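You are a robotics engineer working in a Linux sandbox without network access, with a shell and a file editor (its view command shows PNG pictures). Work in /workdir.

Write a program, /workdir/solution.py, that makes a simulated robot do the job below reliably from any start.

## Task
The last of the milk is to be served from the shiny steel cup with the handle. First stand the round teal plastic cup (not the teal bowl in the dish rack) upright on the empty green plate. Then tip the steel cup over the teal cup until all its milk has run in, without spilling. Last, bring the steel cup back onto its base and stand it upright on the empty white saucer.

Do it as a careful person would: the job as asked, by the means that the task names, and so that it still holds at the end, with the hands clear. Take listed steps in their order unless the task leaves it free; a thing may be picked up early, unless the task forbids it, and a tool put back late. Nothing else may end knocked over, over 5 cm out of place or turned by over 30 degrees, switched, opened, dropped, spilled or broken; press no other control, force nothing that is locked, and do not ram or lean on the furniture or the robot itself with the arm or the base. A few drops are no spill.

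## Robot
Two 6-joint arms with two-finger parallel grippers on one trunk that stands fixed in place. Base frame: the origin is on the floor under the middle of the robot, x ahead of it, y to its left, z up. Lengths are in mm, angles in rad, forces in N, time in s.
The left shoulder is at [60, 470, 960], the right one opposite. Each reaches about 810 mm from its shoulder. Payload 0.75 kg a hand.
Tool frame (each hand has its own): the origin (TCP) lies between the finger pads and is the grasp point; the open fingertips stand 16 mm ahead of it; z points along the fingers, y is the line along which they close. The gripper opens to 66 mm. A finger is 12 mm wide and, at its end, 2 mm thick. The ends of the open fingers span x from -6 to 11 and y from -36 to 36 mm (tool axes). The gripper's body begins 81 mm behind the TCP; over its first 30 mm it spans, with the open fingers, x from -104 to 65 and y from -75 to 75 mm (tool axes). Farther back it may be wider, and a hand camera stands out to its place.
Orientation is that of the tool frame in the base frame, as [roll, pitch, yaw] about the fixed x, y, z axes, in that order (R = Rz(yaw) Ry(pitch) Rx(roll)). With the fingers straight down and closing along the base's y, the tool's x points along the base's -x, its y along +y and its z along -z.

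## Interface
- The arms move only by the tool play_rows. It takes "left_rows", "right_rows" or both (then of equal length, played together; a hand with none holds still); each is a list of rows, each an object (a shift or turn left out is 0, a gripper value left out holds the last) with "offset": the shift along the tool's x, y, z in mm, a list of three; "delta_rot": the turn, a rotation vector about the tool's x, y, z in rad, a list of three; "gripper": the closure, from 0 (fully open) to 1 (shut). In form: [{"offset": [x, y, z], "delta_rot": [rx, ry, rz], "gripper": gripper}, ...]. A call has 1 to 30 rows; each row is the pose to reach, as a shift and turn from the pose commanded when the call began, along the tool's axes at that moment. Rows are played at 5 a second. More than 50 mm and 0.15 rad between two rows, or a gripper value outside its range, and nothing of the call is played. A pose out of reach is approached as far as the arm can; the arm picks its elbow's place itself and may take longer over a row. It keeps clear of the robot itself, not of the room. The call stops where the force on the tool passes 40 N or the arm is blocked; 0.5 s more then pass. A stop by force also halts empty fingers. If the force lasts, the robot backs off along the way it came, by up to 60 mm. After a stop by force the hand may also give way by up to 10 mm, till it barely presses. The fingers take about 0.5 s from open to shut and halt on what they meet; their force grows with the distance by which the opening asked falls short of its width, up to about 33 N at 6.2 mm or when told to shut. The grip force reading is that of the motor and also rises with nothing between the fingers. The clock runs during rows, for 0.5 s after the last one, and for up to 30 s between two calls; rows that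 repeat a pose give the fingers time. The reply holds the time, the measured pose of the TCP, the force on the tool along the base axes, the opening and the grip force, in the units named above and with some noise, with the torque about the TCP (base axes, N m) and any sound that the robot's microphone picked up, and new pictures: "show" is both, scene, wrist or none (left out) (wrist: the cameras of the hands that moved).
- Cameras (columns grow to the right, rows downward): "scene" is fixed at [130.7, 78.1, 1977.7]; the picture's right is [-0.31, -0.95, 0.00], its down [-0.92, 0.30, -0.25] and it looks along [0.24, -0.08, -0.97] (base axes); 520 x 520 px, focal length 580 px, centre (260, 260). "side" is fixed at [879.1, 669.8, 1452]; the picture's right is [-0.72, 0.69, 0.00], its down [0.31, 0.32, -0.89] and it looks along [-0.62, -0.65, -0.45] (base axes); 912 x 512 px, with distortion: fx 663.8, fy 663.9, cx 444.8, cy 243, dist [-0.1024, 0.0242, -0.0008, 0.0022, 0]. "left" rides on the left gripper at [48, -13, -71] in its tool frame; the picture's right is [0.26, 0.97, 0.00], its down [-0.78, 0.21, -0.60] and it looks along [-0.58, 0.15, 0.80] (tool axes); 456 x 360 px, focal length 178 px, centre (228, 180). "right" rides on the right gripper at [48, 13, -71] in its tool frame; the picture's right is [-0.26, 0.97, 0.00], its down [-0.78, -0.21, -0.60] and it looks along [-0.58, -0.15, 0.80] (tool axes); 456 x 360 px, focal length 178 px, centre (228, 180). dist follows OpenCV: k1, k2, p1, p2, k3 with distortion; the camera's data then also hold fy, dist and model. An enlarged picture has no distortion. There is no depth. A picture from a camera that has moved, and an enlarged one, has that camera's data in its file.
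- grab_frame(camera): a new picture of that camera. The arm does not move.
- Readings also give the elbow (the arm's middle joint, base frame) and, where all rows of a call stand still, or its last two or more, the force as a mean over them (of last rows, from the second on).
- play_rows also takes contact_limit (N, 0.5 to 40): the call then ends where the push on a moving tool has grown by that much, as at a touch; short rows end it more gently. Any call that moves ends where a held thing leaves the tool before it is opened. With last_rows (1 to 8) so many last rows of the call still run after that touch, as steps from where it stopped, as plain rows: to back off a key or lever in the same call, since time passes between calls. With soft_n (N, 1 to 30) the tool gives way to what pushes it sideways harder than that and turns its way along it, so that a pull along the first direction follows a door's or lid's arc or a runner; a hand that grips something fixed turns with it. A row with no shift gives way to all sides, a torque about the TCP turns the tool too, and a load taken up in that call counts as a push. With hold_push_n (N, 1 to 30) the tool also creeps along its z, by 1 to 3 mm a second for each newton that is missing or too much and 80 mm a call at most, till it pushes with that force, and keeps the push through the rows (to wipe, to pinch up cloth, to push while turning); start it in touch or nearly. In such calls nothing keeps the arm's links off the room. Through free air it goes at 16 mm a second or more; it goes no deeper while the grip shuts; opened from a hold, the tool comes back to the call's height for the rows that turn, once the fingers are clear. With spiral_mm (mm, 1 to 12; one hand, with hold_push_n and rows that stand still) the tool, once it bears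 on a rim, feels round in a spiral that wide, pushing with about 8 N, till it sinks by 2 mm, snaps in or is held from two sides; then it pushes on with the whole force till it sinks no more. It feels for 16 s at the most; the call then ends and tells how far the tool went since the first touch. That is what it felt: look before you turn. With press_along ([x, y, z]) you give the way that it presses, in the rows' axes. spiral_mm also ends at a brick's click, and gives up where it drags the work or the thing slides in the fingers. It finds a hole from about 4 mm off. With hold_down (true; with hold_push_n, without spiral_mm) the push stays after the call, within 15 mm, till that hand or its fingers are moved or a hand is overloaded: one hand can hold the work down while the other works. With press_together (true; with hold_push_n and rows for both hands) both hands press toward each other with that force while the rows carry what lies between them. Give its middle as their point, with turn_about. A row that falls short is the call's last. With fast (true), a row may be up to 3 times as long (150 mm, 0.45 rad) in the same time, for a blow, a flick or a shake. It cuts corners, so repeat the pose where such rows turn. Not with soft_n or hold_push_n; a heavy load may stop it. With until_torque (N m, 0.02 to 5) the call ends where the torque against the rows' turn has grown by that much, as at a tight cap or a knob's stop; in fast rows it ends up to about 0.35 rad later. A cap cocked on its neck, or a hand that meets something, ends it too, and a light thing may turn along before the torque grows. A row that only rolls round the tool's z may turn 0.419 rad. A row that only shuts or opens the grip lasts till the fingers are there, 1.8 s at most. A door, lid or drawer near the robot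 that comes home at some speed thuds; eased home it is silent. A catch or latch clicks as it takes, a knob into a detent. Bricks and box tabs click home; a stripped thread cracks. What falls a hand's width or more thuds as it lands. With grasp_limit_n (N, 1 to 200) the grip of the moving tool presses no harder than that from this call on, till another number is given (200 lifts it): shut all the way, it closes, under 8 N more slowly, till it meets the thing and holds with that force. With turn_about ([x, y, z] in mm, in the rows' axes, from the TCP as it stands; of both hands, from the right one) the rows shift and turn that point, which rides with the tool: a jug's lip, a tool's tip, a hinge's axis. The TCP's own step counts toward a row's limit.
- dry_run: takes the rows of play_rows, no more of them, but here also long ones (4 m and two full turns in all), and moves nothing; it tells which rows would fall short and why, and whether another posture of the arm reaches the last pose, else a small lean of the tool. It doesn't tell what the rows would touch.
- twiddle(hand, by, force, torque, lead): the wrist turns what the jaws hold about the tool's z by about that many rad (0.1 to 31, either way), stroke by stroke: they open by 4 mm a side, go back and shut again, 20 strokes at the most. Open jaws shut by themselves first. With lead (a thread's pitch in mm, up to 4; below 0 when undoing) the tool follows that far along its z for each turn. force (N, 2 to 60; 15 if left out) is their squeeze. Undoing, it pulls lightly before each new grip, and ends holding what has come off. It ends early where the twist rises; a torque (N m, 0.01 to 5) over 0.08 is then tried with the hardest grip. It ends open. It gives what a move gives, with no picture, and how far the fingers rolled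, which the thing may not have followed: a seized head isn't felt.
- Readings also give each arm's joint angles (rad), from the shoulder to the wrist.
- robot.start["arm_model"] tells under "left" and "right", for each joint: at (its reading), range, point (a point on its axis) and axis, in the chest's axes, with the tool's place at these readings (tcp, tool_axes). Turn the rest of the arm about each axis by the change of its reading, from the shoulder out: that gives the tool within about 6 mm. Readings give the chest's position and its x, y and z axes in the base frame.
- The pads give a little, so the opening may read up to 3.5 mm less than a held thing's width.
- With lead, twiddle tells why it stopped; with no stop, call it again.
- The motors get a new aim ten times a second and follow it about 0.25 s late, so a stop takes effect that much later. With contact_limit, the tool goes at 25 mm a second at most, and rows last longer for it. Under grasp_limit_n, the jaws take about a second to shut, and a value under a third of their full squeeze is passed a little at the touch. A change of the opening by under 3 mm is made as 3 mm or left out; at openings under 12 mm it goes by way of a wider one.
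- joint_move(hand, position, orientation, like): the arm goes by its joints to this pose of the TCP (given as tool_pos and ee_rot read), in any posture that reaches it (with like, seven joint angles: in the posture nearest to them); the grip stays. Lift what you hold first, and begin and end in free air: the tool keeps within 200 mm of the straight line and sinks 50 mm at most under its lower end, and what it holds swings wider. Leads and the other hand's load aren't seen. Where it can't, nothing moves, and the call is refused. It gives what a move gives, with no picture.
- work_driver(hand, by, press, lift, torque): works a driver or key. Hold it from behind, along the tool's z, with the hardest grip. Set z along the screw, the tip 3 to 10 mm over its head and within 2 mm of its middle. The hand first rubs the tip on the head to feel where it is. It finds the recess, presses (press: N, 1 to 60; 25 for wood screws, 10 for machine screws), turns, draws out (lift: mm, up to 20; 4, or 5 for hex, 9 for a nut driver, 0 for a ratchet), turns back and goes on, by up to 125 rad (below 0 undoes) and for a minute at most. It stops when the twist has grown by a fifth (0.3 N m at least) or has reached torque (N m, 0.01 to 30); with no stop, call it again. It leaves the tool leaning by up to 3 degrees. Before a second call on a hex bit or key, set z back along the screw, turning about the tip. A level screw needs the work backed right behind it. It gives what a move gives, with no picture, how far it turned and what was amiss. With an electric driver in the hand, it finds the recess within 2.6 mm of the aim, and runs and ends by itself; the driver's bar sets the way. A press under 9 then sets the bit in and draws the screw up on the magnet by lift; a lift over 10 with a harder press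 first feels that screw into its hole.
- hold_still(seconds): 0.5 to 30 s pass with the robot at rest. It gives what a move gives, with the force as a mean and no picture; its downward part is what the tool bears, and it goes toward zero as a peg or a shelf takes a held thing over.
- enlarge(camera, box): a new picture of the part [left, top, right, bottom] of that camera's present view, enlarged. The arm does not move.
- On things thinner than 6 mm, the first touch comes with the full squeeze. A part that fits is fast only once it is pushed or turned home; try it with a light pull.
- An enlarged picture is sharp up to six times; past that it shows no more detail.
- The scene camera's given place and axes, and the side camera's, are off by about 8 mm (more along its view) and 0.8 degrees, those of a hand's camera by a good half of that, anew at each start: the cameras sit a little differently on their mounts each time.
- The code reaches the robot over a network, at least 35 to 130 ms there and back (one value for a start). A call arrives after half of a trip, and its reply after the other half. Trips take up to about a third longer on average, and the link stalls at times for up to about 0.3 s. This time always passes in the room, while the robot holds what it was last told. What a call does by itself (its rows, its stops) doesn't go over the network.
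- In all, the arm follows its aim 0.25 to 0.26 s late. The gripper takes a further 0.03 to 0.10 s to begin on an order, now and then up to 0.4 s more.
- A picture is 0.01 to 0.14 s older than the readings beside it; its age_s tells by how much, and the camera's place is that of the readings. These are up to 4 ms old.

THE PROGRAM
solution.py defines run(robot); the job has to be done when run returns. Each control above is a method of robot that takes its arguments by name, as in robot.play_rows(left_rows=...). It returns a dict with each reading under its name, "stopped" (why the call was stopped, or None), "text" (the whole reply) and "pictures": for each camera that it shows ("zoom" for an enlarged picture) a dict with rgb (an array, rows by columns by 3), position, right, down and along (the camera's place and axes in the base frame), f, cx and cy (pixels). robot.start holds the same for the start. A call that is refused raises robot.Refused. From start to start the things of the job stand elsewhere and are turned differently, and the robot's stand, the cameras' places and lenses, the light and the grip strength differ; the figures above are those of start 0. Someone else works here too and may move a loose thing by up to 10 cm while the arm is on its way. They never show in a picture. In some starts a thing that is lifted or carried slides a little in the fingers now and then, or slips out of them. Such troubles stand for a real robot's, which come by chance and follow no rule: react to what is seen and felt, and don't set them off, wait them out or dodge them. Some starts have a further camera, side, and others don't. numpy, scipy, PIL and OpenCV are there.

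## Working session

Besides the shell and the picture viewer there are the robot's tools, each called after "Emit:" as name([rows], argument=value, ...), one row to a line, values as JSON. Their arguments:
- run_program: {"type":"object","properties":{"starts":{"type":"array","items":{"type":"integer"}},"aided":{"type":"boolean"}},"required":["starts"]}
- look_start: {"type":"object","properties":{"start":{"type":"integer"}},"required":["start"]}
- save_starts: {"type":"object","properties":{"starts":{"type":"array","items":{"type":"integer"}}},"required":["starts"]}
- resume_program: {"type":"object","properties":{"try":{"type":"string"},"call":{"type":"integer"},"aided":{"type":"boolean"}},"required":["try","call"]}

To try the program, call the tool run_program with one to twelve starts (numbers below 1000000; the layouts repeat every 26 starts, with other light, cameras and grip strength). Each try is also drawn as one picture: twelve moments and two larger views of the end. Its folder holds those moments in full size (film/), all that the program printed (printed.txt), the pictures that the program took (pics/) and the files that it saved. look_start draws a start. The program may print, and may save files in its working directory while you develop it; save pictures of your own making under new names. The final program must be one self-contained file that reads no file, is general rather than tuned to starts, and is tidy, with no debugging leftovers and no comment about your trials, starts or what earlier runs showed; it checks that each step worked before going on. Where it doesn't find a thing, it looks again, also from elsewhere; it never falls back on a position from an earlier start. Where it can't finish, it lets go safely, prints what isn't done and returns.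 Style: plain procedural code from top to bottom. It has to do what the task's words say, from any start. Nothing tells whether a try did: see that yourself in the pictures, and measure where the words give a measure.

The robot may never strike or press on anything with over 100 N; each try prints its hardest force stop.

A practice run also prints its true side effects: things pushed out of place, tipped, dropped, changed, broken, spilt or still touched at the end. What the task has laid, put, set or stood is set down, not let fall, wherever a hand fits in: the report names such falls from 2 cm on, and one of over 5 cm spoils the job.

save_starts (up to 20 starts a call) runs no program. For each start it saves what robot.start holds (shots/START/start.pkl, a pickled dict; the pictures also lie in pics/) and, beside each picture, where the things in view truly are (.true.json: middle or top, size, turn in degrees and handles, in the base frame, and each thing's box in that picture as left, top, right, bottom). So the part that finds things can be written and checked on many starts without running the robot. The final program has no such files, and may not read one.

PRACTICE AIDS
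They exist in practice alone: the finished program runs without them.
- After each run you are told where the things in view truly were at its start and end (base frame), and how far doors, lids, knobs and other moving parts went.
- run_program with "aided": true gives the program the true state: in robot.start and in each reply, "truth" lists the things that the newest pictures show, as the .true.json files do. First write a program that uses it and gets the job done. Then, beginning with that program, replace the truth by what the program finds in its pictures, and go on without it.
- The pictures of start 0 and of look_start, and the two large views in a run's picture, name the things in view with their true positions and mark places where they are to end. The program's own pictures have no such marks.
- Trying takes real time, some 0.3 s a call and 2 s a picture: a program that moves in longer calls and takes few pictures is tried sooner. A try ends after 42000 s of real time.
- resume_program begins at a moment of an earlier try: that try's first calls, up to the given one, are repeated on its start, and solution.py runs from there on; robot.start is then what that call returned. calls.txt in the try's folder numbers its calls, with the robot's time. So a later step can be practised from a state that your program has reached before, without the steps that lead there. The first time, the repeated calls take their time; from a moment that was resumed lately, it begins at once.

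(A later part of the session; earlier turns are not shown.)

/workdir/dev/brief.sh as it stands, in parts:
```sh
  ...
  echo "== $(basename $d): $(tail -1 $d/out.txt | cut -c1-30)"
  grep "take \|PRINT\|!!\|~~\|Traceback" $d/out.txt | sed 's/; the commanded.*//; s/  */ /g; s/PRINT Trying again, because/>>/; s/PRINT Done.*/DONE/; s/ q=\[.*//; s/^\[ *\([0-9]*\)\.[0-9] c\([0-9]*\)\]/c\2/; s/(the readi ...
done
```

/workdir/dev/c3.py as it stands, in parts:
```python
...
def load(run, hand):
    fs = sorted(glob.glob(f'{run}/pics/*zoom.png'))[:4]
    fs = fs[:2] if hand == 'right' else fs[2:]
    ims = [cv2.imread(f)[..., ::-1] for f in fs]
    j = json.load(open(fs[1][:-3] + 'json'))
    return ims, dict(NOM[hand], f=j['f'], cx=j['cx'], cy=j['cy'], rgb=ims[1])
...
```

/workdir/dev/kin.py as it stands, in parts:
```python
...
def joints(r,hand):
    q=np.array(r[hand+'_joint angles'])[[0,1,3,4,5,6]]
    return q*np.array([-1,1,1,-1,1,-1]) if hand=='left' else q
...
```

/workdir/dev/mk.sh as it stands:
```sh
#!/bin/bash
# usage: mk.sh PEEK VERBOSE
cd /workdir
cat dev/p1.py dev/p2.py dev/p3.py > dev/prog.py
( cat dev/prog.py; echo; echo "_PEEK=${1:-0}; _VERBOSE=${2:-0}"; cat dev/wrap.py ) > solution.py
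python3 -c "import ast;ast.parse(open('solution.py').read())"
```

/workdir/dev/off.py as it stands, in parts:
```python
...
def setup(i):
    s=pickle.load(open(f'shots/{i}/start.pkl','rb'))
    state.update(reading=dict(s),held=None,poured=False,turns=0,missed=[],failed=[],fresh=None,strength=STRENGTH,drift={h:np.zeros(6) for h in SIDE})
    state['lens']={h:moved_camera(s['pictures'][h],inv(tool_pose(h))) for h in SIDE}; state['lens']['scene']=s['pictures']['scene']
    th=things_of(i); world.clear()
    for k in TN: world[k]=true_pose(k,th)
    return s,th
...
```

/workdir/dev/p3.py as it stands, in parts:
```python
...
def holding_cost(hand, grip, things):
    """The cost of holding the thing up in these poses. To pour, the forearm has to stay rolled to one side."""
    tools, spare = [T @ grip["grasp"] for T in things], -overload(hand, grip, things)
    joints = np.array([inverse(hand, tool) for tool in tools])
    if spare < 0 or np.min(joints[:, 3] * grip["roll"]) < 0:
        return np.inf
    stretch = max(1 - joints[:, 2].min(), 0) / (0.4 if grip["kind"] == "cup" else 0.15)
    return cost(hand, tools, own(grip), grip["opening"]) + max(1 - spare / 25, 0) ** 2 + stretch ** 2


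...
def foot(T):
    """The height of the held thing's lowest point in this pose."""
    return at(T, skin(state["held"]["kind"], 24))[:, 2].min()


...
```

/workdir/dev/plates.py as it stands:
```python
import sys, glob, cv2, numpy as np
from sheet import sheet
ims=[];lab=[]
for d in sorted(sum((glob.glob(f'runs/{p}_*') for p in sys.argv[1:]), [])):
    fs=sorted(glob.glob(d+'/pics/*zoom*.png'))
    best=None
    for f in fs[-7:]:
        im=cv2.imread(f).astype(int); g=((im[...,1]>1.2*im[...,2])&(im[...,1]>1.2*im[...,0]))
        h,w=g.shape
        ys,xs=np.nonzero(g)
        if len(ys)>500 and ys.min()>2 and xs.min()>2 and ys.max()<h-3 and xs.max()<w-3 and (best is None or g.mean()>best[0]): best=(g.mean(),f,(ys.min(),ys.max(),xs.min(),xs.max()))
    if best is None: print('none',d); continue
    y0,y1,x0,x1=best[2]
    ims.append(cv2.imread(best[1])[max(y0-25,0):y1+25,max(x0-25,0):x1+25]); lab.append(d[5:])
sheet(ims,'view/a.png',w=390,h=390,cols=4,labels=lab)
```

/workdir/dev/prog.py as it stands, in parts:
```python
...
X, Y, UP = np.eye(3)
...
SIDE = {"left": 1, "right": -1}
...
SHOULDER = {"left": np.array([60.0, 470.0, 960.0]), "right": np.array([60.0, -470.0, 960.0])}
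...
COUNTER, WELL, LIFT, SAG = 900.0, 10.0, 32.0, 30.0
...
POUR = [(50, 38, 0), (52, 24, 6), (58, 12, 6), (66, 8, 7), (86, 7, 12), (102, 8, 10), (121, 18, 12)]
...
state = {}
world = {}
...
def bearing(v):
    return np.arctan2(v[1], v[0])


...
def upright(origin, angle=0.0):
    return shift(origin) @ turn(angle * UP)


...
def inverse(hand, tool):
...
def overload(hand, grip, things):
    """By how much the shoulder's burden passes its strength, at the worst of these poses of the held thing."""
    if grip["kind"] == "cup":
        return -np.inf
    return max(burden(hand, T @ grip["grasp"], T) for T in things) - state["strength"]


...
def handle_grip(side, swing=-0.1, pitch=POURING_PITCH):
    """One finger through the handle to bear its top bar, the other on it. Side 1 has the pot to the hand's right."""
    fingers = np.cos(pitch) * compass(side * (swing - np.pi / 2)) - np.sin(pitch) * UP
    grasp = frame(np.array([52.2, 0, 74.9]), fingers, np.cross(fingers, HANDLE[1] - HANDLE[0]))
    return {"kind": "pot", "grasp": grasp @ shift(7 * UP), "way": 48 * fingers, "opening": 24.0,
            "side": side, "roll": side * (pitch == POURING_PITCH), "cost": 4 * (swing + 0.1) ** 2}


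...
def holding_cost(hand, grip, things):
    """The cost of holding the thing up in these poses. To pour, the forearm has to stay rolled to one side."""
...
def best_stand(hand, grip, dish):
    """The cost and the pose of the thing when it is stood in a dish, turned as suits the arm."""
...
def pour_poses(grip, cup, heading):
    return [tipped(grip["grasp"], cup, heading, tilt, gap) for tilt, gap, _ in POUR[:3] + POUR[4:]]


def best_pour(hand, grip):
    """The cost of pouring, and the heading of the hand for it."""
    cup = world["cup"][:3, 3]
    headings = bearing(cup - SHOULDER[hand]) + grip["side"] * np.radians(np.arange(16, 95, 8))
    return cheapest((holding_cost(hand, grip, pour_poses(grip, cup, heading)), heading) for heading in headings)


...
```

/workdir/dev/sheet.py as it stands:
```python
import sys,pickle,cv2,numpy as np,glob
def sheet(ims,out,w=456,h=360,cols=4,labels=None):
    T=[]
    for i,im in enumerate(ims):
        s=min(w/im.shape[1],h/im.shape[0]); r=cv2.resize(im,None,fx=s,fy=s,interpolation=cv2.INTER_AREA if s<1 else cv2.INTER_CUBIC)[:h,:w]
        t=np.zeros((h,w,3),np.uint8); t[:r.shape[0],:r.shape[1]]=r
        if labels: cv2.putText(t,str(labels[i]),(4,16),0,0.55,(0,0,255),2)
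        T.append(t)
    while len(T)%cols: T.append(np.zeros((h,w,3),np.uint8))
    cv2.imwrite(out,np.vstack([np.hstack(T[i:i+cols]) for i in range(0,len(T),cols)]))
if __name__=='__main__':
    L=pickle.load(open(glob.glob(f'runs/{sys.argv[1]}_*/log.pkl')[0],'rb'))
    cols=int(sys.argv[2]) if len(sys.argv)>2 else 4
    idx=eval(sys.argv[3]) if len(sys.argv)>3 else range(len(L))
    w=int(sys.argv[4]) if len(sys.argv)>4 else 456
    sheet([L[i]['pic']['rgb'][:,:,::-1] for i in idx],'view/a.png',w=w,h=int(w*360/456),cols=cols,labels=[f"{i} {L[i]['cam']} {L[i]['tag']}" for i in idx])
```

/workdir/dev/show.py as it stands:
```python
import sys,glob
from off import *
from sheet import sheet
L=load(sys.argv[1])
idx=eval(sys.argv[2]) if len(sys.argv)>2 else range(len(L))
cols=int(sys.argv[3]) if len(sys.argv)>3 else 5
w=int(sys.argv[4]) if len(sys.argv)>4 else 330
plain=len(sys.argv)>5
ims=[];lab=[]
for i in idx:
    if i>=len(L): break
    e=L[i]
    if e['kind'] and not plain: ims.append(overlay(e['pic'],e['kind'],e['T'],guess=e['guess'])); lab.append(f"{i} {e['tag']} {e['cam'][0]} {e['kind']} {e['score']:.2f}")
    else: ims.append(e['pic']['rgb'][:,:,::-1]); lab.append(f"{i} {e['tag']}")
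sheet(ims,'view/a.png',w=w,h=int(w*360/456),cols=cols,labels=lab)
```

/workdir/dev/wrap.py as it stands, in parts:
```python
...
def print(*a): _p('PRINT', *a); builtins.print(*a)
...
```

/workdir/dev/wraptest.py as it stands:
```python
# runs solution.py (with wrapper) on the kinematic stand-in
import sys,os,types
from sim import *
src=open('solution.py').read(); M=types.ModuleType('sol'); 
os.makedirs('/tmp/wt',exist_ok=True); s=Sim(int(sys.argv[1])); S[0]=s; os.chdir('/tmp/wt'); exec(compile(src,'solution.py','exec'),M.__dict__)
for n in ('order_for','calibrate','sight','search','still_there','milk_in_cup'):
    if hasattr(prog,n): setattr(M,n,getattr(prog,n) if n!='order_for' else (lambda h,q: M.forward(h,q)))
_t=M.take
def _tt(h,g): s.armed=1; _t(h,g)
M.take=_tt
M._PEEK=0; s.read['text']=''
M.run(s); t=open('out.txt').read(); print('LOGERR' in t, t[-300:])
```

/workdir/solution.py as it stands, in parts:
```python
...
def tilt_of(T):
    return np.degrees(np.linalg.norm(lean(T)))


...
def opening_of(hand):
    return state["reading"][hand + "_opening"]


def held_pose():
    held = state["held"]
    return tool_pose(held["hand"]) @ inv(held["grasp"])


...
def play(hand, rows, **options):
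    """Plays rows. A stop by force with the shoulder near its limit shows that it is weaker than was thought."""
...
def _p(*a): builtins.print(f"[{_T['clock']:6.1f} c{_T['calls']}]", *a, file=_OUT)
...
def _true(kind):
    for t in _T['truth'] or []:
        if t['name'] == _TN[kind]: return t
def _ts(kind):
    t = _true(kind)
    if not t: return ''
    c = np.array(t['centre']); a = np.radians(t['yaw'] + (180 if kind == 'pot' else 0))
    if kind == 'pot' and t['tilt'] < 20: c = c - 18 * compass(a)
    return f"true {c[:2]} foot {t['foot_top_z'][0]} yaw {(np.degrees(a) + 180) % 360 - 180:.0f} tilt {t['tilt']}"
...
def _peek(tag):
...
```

```bash
cd /workdir && for d in runs/083_*; do echo "== $d"; grep -A0 "peek lifted\|peek carried\|LIFTED\|!!" $d/out.txt | grep -v "cup" | sed 's/| held.*//; s/true \[[^]]*\]//; s/  */ /g; s/^\[[^]]*\]//; s/; the commanded.*//' | tr '\n' '|' | sed 's/ #[0-9]* peek//g; s/-> LIFTED/=>/g; s/yaw -\?[0-9]* //g' | cut -c1-1100; echo; done
```

```text
== runs/083_start160
 carried foot 950.0 tilt 6 |--| lifted foot 913.0 tilt 1 | => tilt 1 foot 15 opening 6.1|--| lifted foot 917.0 tilt 50 | => tilt 47 foot 20 opening 6.1|--| lifted foot 927.0 tilt 52 | => tilt 50 foot 30 opening 6.1| carried foot 995.0 tilt 52 |--| lifted foot 1002.0 tilt 49 | => tilt 49 foot 105 opening 6.1|--| lifted foot 1002.0 tilt 49 | => tilt 49 foot 105 opening 6.1|--| lifted foot 1002.0 tilt 49 | => tilt 49 foot 105 opening 6.1| carried foot 952.0 tilt 2 |

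== runs/083_start170
 carried foot 936.0 tilt 4 |--| lifted foot 914.0 tilt 1 | => tilt 0 foot 14 opening 5.3|--| lifted foot 913.0 tilt 47 | => tilt 48 foot 16 opening 5.3|--| lifted foot 925.0 tilt 49 | => tilt 49 foot 28 opening 5.3| carried foot 996.0 tilt 50 |--| lifted foot 1011.0 tilt 49 | => tilt 50 foot 114 opening 4.3|--| lifted foot 1011.0 tilt 49 | => tilt 50 foot 114 opening 4.3|--| lifted foot 1011.0 tilt 49 | => tilt 50 foot 114 opening 4.3| carried foot 955.0 tilt 1 |--| !! None ["left hand out of reach, approached as far as the arm can: row 1 (row 1: the arm can't take that pose from this posture; short by 0.0 mm and 0.052 rad)"]|

== runs/083_start171
 carried foot 948.0 tilt 4 |--| lifted foot 914.0 tilt 1 | => tilt 0 foot 15 opening 5.5|--| lifted foot 912.0 tilt 46 | => tilt 46 foot 16 opening 5.5|--| lifted foot 963.0 tilt 50 | => tilt 50 foot 67 opening 5.5| carried foot 997.0 tilt 50 |--| lifted foot 1011.0 tilt 51 | => tilt 50 foot 115 opening 5.5|--| lifted foot 1011.0 tilt 51 | => tilt 50 foot 115 opening 5.5|--| lifted foot 1011.0 tilt 51 | => tilt 50 foot 115 opening 5.5| carried foot 950.0 tilt 1 |

== runs/083_start173
 carried foot 951.0 tilt 2 |--| lifted foot 912.0 tilt 1 | => tilt 1 foot 13 opening 5.4|--| lifted foot 915.0 tilt 47 | => tilt 46 foot 15 opening 5.4|--| lifted foot 946.0 tilt 50 | => tilt 49 foot 44 opening 5.4| carried foot 998.0 tilt 50 |--| lifted foot 1009.0 tilt 49 | => tilt 50 foot 109 opening 5.4|--| lifted foot 1009.0 tilt 49 | => tilt 50 foot 109 opening 5.4|--| lifted foot 1009.0 tilt 49 | => tilt 50 foot 109 opening 5.4| carried foot 955.0 tilt 1 |

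== runs/083_start174
 carried foot 947.0 tilt 2 |--| lifted foot 914.0 tilt 1 | => tilt 0 foot 15 opening 5.9|--| lifted foot 912.0 tilt 47 | => tilt 48 foot 17 opening 5.9|--| lifted foot 961.0 tilt 49 | => tilt 50 foot 66 opening 5.9| carried foot 997.0 tilt 50 |--| lifted foot 1001.0 tilt 53 | => tilt 51 foot 107 opening 5.6|--| lifted foot 1001.0 tilt 53 | => tilt 51 foot 107 opening 5.6|--| lifted foot 1001.0 tilt 53 | => tilt 51 foot 107 opening 5.6| carried foot 947.0 tilt 4 |

== runs/083_start179
 carried foot 947.0 tilt 3 |--| lifted foot 913.0 tilt 1 | => tilt 1 foot 14 opening 5.2|--| lifted foot 916.0 tilt 46 | => tilt 48 foot 15 opening 5.2|--| lifted foot 970.0 tilt 48 | => tilt 50 foot 69 opening 5.2| carried foot 1005.0 tilt 48 |--| !! stopped in row 3 (left hand): the force on the tool passed its limit at 40 N (the readings are from after the stop)|--| !! stopped in row 4 (left hand): the force on the tool passed its limit at 40 N (the readings are from after the stop)|--| lifted foot 1027.0 tilt 2 | => tilt 1 foot 122 opening 5.2| carried foot 931.0 tilt 1 |--| lifted foot 913.0 tilt 1 | => tilt 1 foot 16 opening 4.5|--| lifted foot 911.0 tilt 48 | => tilt 48 foot 17 opening 4.5|--| lifted foot 958.0 tilt 50 | => tilt 50 foot 63 opening 4.5| carried foot 991.0 tilt 51 |--| lifted foot 1011.0 tilt 48 | => tilt 50 foot 119 opening 4.5|--| lifted foot 1011.0 tilt 48 | => tilt 50 foot 119 opening 4.5|--| lifted foot 1011.0 tilt 48 | => tilt 50 foot 119 opening 4.5| carried foot 926.0 tilt 8 |--| lifted foot 914.0 tilt 1 | => tilt 0 foot 14 opening 5.6|--| lifted foot 91
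```

```bash
cd /workdir && export OMP_NUM_THREADS=1 PYTHONPATH=$PYTHONPATH:dev && python3 dev/plates.py 083; cut -c1-190 runs/083_start179/out.txt | grep -v "find \|search\|overlook" | sed -n 28,100p
```

```text
[  66.5 c50]   #15 guide left cup 0.89 [ 389.4 -123.2  931.5] yaw 78 lean [0.8 1.3] moved [1.1 8.2 2.9] true [ 398. -132.] foot 920.0 yaw -153 tilt 2
[  66.5 c51]   #16 still_there left plate 0.97 [ 386.6 -131.6  903.9] yaw -0 lean [-0.4  2.6] moved [ 0.2 -0.7 -0.3] true [ 398. -133.] foot 900.0 yaw -3 tilt 0
[  66.5 c51]   -> place [ 397.7 -154.   887.8] held [ 398.9 -149.4  913.7] yaw 133 lean [ 1.3 -1.3]
[  66.5 c51] put_down [ 397.7 -154.   897.8] yaw 133 lean [0. 0.]
[  73.0 c58]   #17 peek letgo true [ 398. -134.] foot 906.0 yaw -153 tilt 4 | held [ 398.9 -152.   899.7] yaw 133 lean [ 0.3 -0.6]
[  73.0 c58] let_go [ 398.9 -152.   899.7] yaw 133 lean [ 0.3 -0.6]
[  78.7 c62]   #18 peek put  | held 
[  78.7 c63]   #19 stand_on left cup 0.86 [ 388.1 -129.2  917.1] yaw 129 lean [-0.1  4.1] moved [1.2 1.6 2.9] true [ 399. -136.] foot 909.0 yaw -154 tilt 0
[  78.7 c63] clear_hands 
[  87.0 c69] take right pot side=1 q=[ 37.3  45.5  62.   81.7  35.7 -16.2]
[  94.5 c71]   #24 closer_look right pot 0.66 [599.9  35.4 880.1] yaw 176 lean [1.2 6.9] moved [  8.9   2.6 -19.9] true [605.   42.7] foot 900.0 yaw 179 tilt 0
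[  99.2 c73]   #25 closer_look right pot 0.45 [610.3  43.2 903. ] yaw 176 lean [0.7 1.8] moved [10.4  7.9 22.9] true [605.   42.7] foot 900.0 yaw 179 tilt 0
[  99.2 c73] PRINT Trying again, because the steel cup is not where it was
[  99.2 c73] clear_hands 
[ 105.0 c78] take left pot side=-1 q=[-30.1  39.2  73.9 -85.7  45.4  26.4]
[ 112.4 c80]   #30 closer_look left pot 0.65 [605.3  48.5 887.3] yaw 180 lean [1.2 3.2] moved [ 14.2  15.7 -12.7] true [605.   42.7] foot 900.0 yaw 179 tilt 0
[ 118.2 c82]   #31 closer_look left pot 0.64 [609.6  36.4 908.6] yaw 177 lean [-2.7  1. ] moved [  4.2 -12.1  21.3] true [605.   42.7] foot 900.0 yaw 179 tilt 0
[ 120.5 c84]   #32 closer_look left pot 0.68 [609.8  33.4 907.9] yaw 178 lean [-2.   1.6] moved [ 0.2 -2.9 -0.7] true [605.   42.7] foot 900.0 yaw 179 tilt 0
[ 124.0 c87]   #33 closer_look left pot 0.70 [610.4  35.4 906.9] yaw 177 lean [-1.6  2.1] moved [ 0.6  2.  -1. ] true [605.   42.7] foot 900.0 yaw 179 tilt 0
[ 128.7 c90]    shut 5.2
[ 128.7 c91]   #34 peek taken true [606.   40.3] foot 900.0 yaw -179 tilt 0 | held [613.1  37.4 908.8] yaw 177 lean [-0.  0.]
[ 128.7 c92]   -> opening 5.2 level 8.8 grasp off [-0.5  1.5  0.8]
[ 128.7 c92] slide [603.4  48.9 900. ] yaw 177 lean [0. 0.]
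[ 130.5 c94]   #36 peek slid true [597.   50.3] foot 899.0 yaw -179 tilt 1 | held [604.8  47.1 909.3] yaw 177 lean [-0.4 -0.6]
[ 130.5 c94]   -> [604.8  47.1 909.3] yaw 177 lean [-0.4 -0.6] opening 5.2
[ 130.5 c94] pour 
[ 130.5 c94] carry [ 315.8 -174.3 1036.1] yaw -161 lean [-15.9  47.4]
[ 130.5 c94] lift [604.8  47.1 925.2] yaw 177 lean [-0.4 -0.6]
[ 137.6 c99]   #37 peek lifted true [599.   50.6] foot 913.0 yaw -178 tilt 1 | held [606.1  48.  923.3] yaw 177 lean [-0.4 -0.6]
[ 137.6 c99]   -> LIFTED tilt 1 foot 14 opening 5.2
[ 137.6 c99] lift [530.9  43.2 953. ] yaw -164 lean [-14.   47.8]
[ 145.7 c105]   #38 peek lifted true [547.  49.] foot 916.0 yaw -159 tilt 46 | held [535.3  45.3 951.2] yaw -165 lean [-13.2  45.7]
[ 145.7 c105]   -> LIFTED tilt 48 foot 15 opening 5.2
[ 145.7 c105] lift [ 530.8   43.2 1004. ] yaw -164 lean [-13.8  47.9]
[ 156.9 c113]   #39 peek lifted true [545.  46.] foot 970.0 yaw -157 tilt 48 | held [ 530.5   43.3 1005.5] yaw -164 lean [-13.7  47.6]
[ 156.9 c113]   -> LIFTED tilt 50 foot 69 opening 5.2
[ 163.1 c116]   #40 peek carried true [ 328. -174.] foot 1005.0 yaw -158 tilt 48 | held [ 317.2 -174.5 1036.4] yaw -161 lean [-16.1  47.1]
[ 163.1 c116]   -> [ 317.2 -174.5 1036.4] yaw -161 lean [-16.1  47.1] opening 5.2
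[ 163.1 c116] post_watch 
[ 169.0 c117]   -> right [ 404.4 -309.7 1107.5] q=[   1.9    4.4   88.9   48.5   97.2 -100.3]
[ 169.0 c117] guide 
[ 169.0 c118]   #41 guide right pot 0.53 [ 311.7 -171.4 1057.7] yaw -160 lean [-19.2  45.9] moved [-5.6  4.1 30. ] true [ 328. -175.] foot 1005.0 yaw -158 tilt 48
[ 169.0 c119]   #42 guide right cup 0.81 [ 392.  -130.8  925.1] yaw 128 lean [0.7 0.3] moved [ 2.5 18.7 15.1] true [ 399. -136.] foot 909.0 yaw -154 tilt 0
[ 169.0 c119]   -> place [ 400.7 -143.8  903.9] held [ 319.  -180.4 1036.2] yaw -161 lean [-19.7  45.7]
[ 169.0 c119] tip to (52, 24)
[ 172.4 c120] guide 
[ 172.4 c121]   #43 guide right pot 0.65 [ 318.3 -173.3 1030.1] yaw -161 lean [-15.5  49.3] moved [ -0.1 -12.2   1.3] true [ 338. -169.] foot 975.0 yaw -154 tilt 50
[ 172.4 c122]   #44 still_there right cup 0.80 [ 392.2 -130.2  926.1] yaw 128 lean [ 0.8 -0.2] moved [0.2 0.6 1. ] true [ 399. -136.] foot 909.0 yaw -154 tilt 0
[ 172.4 c122]   -> place [ 402.4 -134.4  903.5] held [ 326.9 -171.1 1007.4] yaw -161 lean [-16.   49.1]
[ 174.4 c123]    !! stopped in row 3 (left hand): the force on the tool passed its limit at 40 N (the readings are from after the stop); the commanded pose is now the measured one ['stopped 
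[ 174.4 c123] tip to (np.float64(51.812984192819336), 30)
[ 175.7 c124]    !! stopped in row 4 (left hand): the force on the tool passed its limit at 40 N (the readings are from after the stop); the commanded pose is now the measured one ['stopped 
[ 175.7 c124] PRINT Trying again, because the left arm was stopped: stopped in row 4 (left hand): the force on the tool passed its limit at 40 N (the readings are from after the stop); the c
[ 175.7 c124] clear_hands 
[ 176.7 c125]    shut 5.2
[ 182.5 c126] carry [575.9  81.6 940.8] yaw 177 lean [0. 0.]
[ 182.5 c126] lift [ 404.  -157.5 1030.8] yaw 176 lean [0. 0.]
[ 205.4 c140]   #45 peek lifted true [ 394.  -157.1] foot 1027.0 yaw -177 tilt 2 | held [ 402.9 -157.8 1031. ] yaw 177 lean [-0.2  0.5]
[ 205.4 c140]   -> LIFTED tilt 1 foot 122 opening 5.2
[ 214.3 c144]   #46 peek carried true [567.   87.3] foot 931.0 yaw -176 tilt 1 | held [575.4  81.4 940.8] yaw 177 lean [-0.1  0. ]
[ 214.3 c144]   -> [575.4  81.4 940.8] yaw 177 lean [-0.1  0. ] opening 5.2
[ 214.3 c144] put_down [575.9  81.6 908.8] yaw 177 lean [0. 0.]
[ 224.4 c157]   #47 peek letgo true [569.   85.9] foot 900.0 yaw -177 tilt 0 | held [577.9  79.4 909.5] yaw 177 lean [-0.9 -0.3]
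[ 224.4 c157] let_go [577.9  79.4 909.5] yaw 177 lean [-0.9 -0.3]
[ 232.8 c164]    shut 0.0
[ 235.8 c167]   #48 peek put  | held 
[ 239.8 c172] take right pot side=1 q=[41.5 48.4 56.4 78.1 38.2 -9.9]
[ 248.5 c174]   #53 closer_look right pot 0.63 [564.   76.8 878.9] yaw 177 lean [1.2 8.3] moved [  8.7   2.2 -21.1] true [569.   85.9] foot 900.0 yaw -177 tilt 0
[ 252.8 c176]   #54 closer_look right pot 0.52 [580.2  90.9 900.9] yaw 179 lean [1.5 1.3] moved [16.2 14.1 22. ] true [569.   85.9] foot 900.0 yaw -177 tilt 0
[ 255.6 c178]   #55 closer_look right pot 0.56 [572.3  91.3 901.1] yaw 179 lean [2. 4.] moved [-7.9  0.4  0.2] true [569.   85.9] foot 900.0 yaw -177 tilt 0
[ 260.5 c181]   #56 closer_look right pot 0.57 [574.9  83.7 901.5] yaw -180 lean [0.9 5. ] moved [ 2.6 -7.5  0.4] true [569.   85.9] foot 900.0 yaw -177 tilt 0
[ 261.9 c183]   #57 closer_look right pot 0.63 [573.2  84.7 901.8] yaw -179 lean [0.9 5.7] moved [-1.7  1.   0.3] true [569.   85.9] foot 900.0 yaw -177 tilt 0
[ 266.6 c186]    shut 4.9
```

```bash
cd /workdir && export OMP_NUM_THREADS=1 PYTHONPATH=$PYTHONPATH:dev && python3 - <<'EOF'
import pickle,numpy as np
from prog import *
np.set_printoptions(precision=2,suppress=True,linewidth=200)
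L=pickle.load(open('runs/083_start179/log.pkl','rb'))
for i in (41,43):
    r=L[i]['read']; print(i,r['left_tool_pos'],r['left_ft_force'],np.array(r['left_joint angles']))
EOF
sed -n 118,127p runs/083_start179/calls.txt | cut -c1-250; python3 dev/show.py 083_start179 "[40,41,43,45]" 4 380
```

```text
41 [340.4, -174.6, 1120.4] [-9.1, 16.3, -7.4] [1.09 0.61 0.   0.89 0.53 0.5  1.76]
43 [352.7, -170.0, 1090.6] [1.7, -3.5, 4.0] [1.06 0.64 0.   0.92 0.59 0.52 1.73]
118 169.1 s enlarge
119 170.0 s enlarge
120 172.4 s play_rows
121 172.4 s enlarge
122 172.9 s enlarge
123 174.4 s play_rows
124 175.7 s play_rows
125 176.7 s play_rows
126 182.5 s play_rows
127 185.9 s play_rows
```

View /workdir/view/a.png

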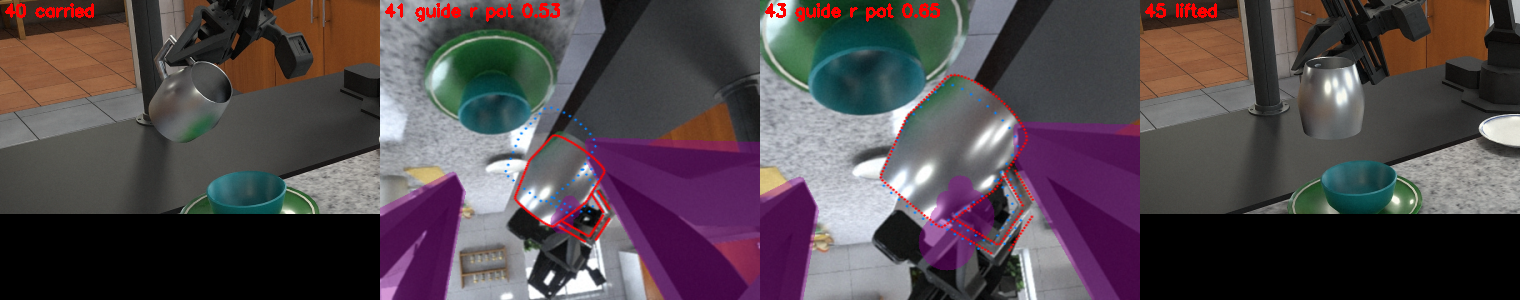

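```bash
cd /workdir && export OMP_NUM_THREADS=1 PYTHONPATH=$PYTHONPATH:dev && cat > dev/t60.py <<'EOF'
from off import *
import prog
np.set_printoptions(precision=2,suppress=True,linewidth=200)
NEW=list(prog.POUR); OLD=[(0, 38, 0), (42, 24, 18), (56, 12, 10), (66, 8, 7), (86, 7, 12), (102, 8, 10), (121, 18, 12)]
for i in range(26):
    setup(i); world['cup']=upright(world['plate'][:3,3]+WELL*UP); state['poured']=False
    out=[]
    for hand in SIDE:
        for side in (1,-1):
            g=handle_grip(side); r=[]
            for P in (OLD,NEW):
                prog.POUR[:]=P
                c,h=best_pour(hand,g)
                r.append('-' if h is None else f"{c:.1f}/e{min(inverse(hand,T@g['grasp'])[2] for T in pour_poses(g,world['cup'][:3,3],h)):.2f}")
            if r!=['-','-']: out.append(f"{hand[0]}{side:+d} {r[0]} {r[1]} st{best_stand(hand,g,'saucer')[0]:.1f}")
    print(i,' | '.join(out))
EOF
python3 dev/t60.py
```

```text
0 l+1 0.1/e1.65 0.1/e1.67 st0.1 | l-1 0.1/e1.65 0.1/e1.67 st0.1 | r+1 0.1/e1.89 0.1/e1.89 stinf | r-1 0.1/e1.89 0.1/e1.89 stinf
1 l+1 0.1/e1.31 0.1/e1.35 st0.1 | l-1 0.1/e1.31 0.1/e1.35 st0.1 | r+1 0.1/e2.02 0.1/e2.01 stinf | r-1 0.1/e2.02 0.1/e1.98 stinf
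2 r+1 0.1/e1.34 0.1/e1.34 st0.2 | r-1 0.1/e1.34 0.1/e1.34 st0.0
3 r+1 0.2/e2.02 0.1/e2.12 st0.0 | r-1 0.2/e2.02 0.1/e2.12 st0.1
4 r+1 0.1/e1.98 0.1/e2.10 stinf | r-1 0.1/e1.98 0.1/e2.10 stinf
5 l+1 0.1/e1.70 0.1/e1.69 st0.1 | l-1 0.1/e1.04 0.1/e1.04 st0.0 | r+1 0.1/e1.57 0.1/e1.60 stinf | r-1 0.1/e1.27 0.1/e1.60 stinf
6 l+1 0.1/e1.69 0.1/e1.70 st0.0 | l-1 0.1/e1.69 0.1/e1.67 st0.0 | r+1 0.1/e1.59 0.1/e1.85 stinf | r-1 0.1/e1.85 0.1/e1.82 stinf
7 r+1 0.1/e2.03 0.1/e2.14 st0.1 | r-1 0.1/e2.03 0.1/e2.14 st0.1
8 r+1 0.1/e2.04 0.1/e2.15 st0.1 | r-1 0.1/e2.04 0.1/e2.04 st0.1
9 r+1 0.1/e2.05 0.1/e2.05 st0.0 | r-1 0.1/e2.05 0.1/e2.05 st0.0
10 r+1 0.1/e1.98 0.1/e2.10 stinf | r-1 0.1/e1.73 0.1/e1.73 stinf
11 l+1 0.1/e1.47 0.1/e1.47 st0.1 | l-1 0.1/e1.47 0.1/e1.47 st0.0 | r+1 0.1/e1.33 0.1/e1.33 stinf | r-1 0.1/e2.02 0.1/e1.98 stinf
12 l+1 0.1/e1.41 0.1/e1.41 st0.1 | l-1 0.1/e1.41 0.1/e1.41 st0.1 | r+1 0.1/e1.92 0.1/e2.02 st0.2 | r-1 0.1/e1.92 0.1/e2.02 st0.0
13 l+1 0.1/e1.69 0.1/e1.70 st0.1 | l-1 0.1/e1.40 0.1/e1.70 st0.1 | r+1 0.1/e1.51 0.1/e1.54 stinf | r-1 0.1/e1.19 0.1/e1.54 stinf
14 l+1 0.1/e1.73 0.1/e1.74 st0.0 | l-1 0.1/e1.07 0.1/e1.07 st0.0 | r+1 0.1/e1.68 0.1/e1.81 stinf | r-1 0.1/e1.80 0.1/e1.78 stinf
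15 l+1 0.1/e1.54 0.1/e1.57 st0.0 | l-1 0.1/e1.40 0.1/e1.57 st0.0 | r+1 0.1/e1.99 0.1/e1.95 stinf | r-1 0.1/e1.99 0.1/e1.98 stinf
16 r+1 0.2/e1.99 0.1/e2.10 st0.1 | r-1 0.2/e1.99 0.1/e2.10 st0.0
17 r+1 0.1/e2.04 0.1/e2.04 st0.2 | r-1 0.1/e2.04 0.1/e2.04 st0.3
18 l+1 0.1/e1.43 0.1/e1.47 st0.0 | l-1 0.1/e1.28 0.1/e1.47 st0.0 | r+1 0.1/e1.02 0.1/e1.94 stinf | r-1 0.1/e1.95 0.1/e1.92 stinf
19 r+1 0.1/e1.98 0.1/e2.20 stinf | r-1 0.1/e1.98 0.1/e2.20 stinf
20 r+1 0.1/e1.76 0.1/e1.76 st0.1 | r-1 0.1/e1.89 0.1/e2.12 st0.1
21 r+1 0.2/e2.07 0.1/e2.07 stinf | r-1 0.2/e2.07 0.1/e2.07 stinf
22 l+1 1.2/e1.12 0.9/e1.08 st0.0 | l-1 1.2/e1.12 0.9/e1.08 st0.1 | r+1 0.1/e1.87 0.1/e1.85 st0.1 | r-1 0.1/e1.87 0.1/e1.85 st0.1
23 l+1 1.3/e1.10 1.0/e1.06 st0.0 | l-1 1.3/e1.10 1.0/e1.06 st0.0 | r+1 0.1/e2.06 0.1/e2.03 stinf | r-1 0.1/e1.95 0.1/e1.95 stinf
24 l+1 0.1/e1.31 0.1/e1.31 st0.1 | l-1 0.1/e1.47 0.1/e1.46 st0.1 | r+1 0.1/e1.74 0.1/e1.86 stinf | r-1 0.1/e1.86 0.1/e1.86 stinf
25 r+1 0.1/e1.95 0.1/e1.95 stinf | r-1 0.1/e1.95 0.1/e2.18 stinf
```

```bash
cd /workdir && export OMP_NUM_THREADS=1 PYTHONPATH=$PYTHONPATH:dev && cat > dev/t61.py <<'EOF'
from off import *
import prog
np.set_printoptions(precision=2,suppress=True,linewidth=200)
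for i,hand,side in ((5,'left',-1),(14,'left',-1),(23,'left',-1),(22,'left',-1),(2,'right',1),(1,'left',1)):
    setup(i); world['cup']=upright(world['plate'][:3,3]+WELL*UP); state['poured']=False
    g=handle_grip(side); cup=world['cup'][:3,3]; out=[]
    for a in np.arange(16,95,8):
        h=bearing(cup-SHOULDER[hand])+side*np.radians(a); P=pour_poses(g,cup,h)
        q=np.array([inverse(hand,T@g['grasp']) for T in P])
        out.append(f"{a}:{holding_cost(hand,g,P):.2f}/e{q[:,2].min():.2f}/w{q[:,4].min():.2f}/b{overload(hand,g,P):.0f}")
    print(i,' '.join(out))
EOF
python3 dev/t61.py; python3 dev/plates.py 083
```

```text
5 16:0.71/e1.73/w0.26/b-115 24:0.15/e1.72/w0.46/b-105 32:0.15/e1.69/w0.65/b-92 40:0.15/e1.57/w0.84/b-78 48:0.15/e1.42/w1.02/b-62 56:0.15/e1.25/w1.20/b-45 64:0.15/e1.04/w1.37/b-28 72:3.05/e0.76/w1.53/b-9 80:inf/e0.21/w1.69/b10 88:inf/e0.21/w1.85/b20
14 16:0.72/e1.75/w0.26/b-119 24:0.15/e1.74/w0.46/b-109 32:0.15/e1.71/w0.65/b-96 40:0.15/e1.60/w0.84/b-82 48:0.15/e1.45/w1.02/b-66 56:0.15/e1.28/w1.20/b-49 64:0.15/e1.07/w1.37/b-32 72:1.84/e0.82/w1.53/b-14 80:inf/e0.33/w1.69/b5 88:inf/e0.21/w1.84/b17
23 16:1.04/e1.06/w0.31/b-6 24:inf/e1.05/w0.49/b4 32:inf/e0.98/w0.67/b16 40:inf/e0.72/w0.86/b30 48:inf/e0.21/w1.04/b47 56:inf/e0.21/w1.24/b56 64:inf/e0.21/w1.41/b66 72:inf/e0.21/w1.55/b76 80:inf/e0.21/w1.68/b87 88:inf/e0.21/w1.80/b97
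22 16:0.95/e1.08/w0.30/b-8 24:inf/e1.06/w0.48/b2 32:inf/e0.99/w0.67/b14 40:inf/e0.74/w0.85/b29 48:inf/e0.21/w1.04/b45 56:inf/e0.21/w1.23/b55 64:inf/e0.21/w1.41/b65 72:inf/e0.21/w1.55/b75 80:inf/e0.21/w1.68/b85 88:inf/e0.21/w1.80/b96
2 16:0.72/e2.03/w0.26/b-185 24:0.15/e2.02/w0.47/b-174 32:0.15/e1.99/w0.68/b-161 40:0.15/e1.91/w0.88/b-146 48:0.15/e1.79/w1.06/b-129 56:0.15/e1.65/w1.23/b-112 64:0.15/e1.50/w1.39/b-95 72:0.15/e1.34/w1.55/b-77 80:0.15/e1.17/w1.69/b-60 88:0.46/e0.96/w1.83/b-43
1 16:0.62/e1.36/w0.28/b-48 24:0.15/e1.35/w0.46/b-38 32:0.15/e1.31/w0.65/b-26 40:0.42/e1.14/w0.84/b-12 48:inf/e0.92/w1.02/b4 56:inf/e0.57/w1.20/b21 64:inf/e0.21/w1.38/b36 72:inf/e0.21/w1.56/b46 80:inf/e0.21/w1.70/b57 88:inf/e0.21/w1.82/b67
```

View /workdir/view/a.png

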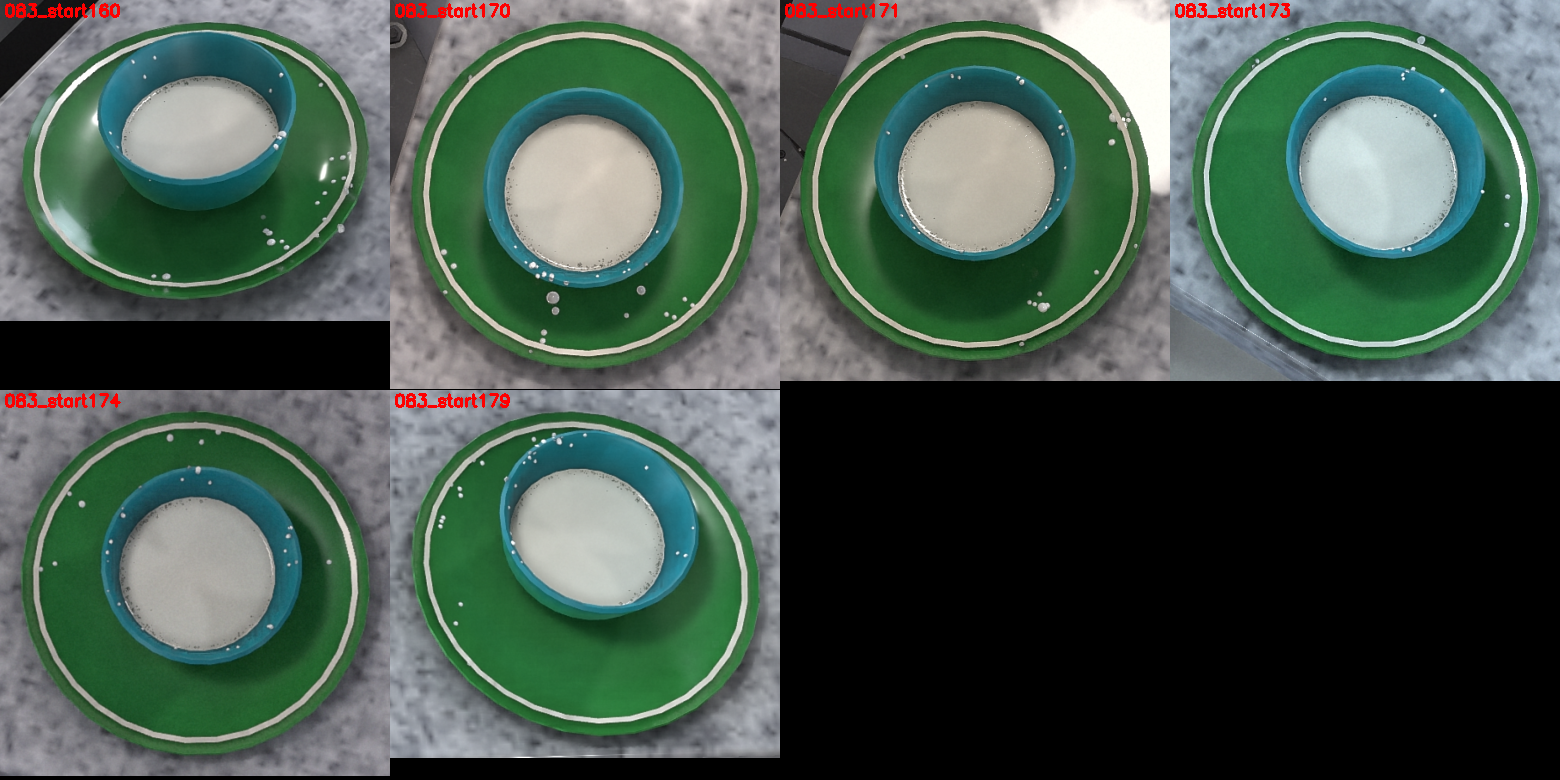

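```bash
cd /workdir && export OMP_NUM_THREADS=1 PYTHONPATH=$PYTHONPATH:dev && python3 - <<'EOF'
p3=open('dev/p3.py').read()
a='''    stretch = max(1 - joints[:, 2].min(), 0) / (0.4 if grip["kind"] == "cup" else 0.15)
'''
b='''    stretch = max((1.0 if grip["kind"] == "cup" else 1.35) - joints[:, 2].min(), 0) / 0.4
'''
assert a in p3
open('dev/p3.py','w').write(p3.replace(a,b))
EOF
cat > dev/x/induce2.py <<'EOF'

# ======================= practice-only test hook: loosen the grip once full, once empty =======================
_I = {'full': 0, 'empty': 0, 'n': {}}
_follow = trace
def _seed():
    s = state['robot'].start
    return int(abs(s['left_tool_pos'][0] * 10 + s['right_tool_pos'][1] * 70 + s['right_tool_pos'][2] * 130))
def trace(hand, tools):
    _follow(hand, tools)
    h = state['held']
    if not (h and h['side'] and h['aloft']): return
    names = [f.name for f in traceback.extract_stack()]
    key = 'full' if 'pour' in names else 'empty' if 'stand_on' in names else None
    if key is None or _I[key]: return
    caller = sys._getframe(1).f_code.co_name; tilt = tilt_of(held_pose()); height = foot(held_pose()) - 900 - h['level']
    stage = _STAGES[key][(_seed() // (1 if key == 'full' else 7)) % len(_STAGES[key])]
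    fire = {'low': caller == 'lift' and height > 7, 'roll15': caller == 'lift' and tilt > 15, 'roll25': caller == 'lift' and tilt > 25,
            'roll35': caller == 'lift' and tilt > 35, 'rise': caller == 'lift' and tilt > 44 and height > 22, 'cross': caller == 'carry',
            'tip': caller == 'tip' and tilt > 62, 'hover': caller == 'stand_on', 'never': False}[stage]
    if not fire: return
    _I[key] = 1; _force_peek('before')
    play(hand, [{'gripper': 1 - _GAP / 66}] * 4 + [{'gripper': 1.0}] * 4)
    _force_peek('induced')
    _p(f'   !! INDUCED {key} {stage} tilt {tilt:.0f} foot {height:.0f} width {h["width"]} -> {opening_of(hand)} true {_ts("pot").split("foot")[-1]}')
def _force_peek(tag):
    global _PEEK
    old, _PEEK = _PEEK, 1; _peek(tag); _PEEK = old
_lg = let_go
def let_go():
    if state['held']['side'] and _I['full']: _force_peek('before letgo')
    _lg()
_find = find
def find(kind):
    t = _true('pot')
    if t and t['tilt'] > 60 and not state['held']: raise SystemError('pot lies on its side: test over')
    _find(kind)
_GAP = 22
_STAGES = {'full': ['rise', 'cross'], 'empty': ['cross', 'never']}
EOF
bash dev/mk.sh 0 0; cat dev/x/induce2.py >> solution.py; python3 dev/wraptest.py 3 | tail -3
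```

```text
[   0.0 c75] end; pictures 0
```

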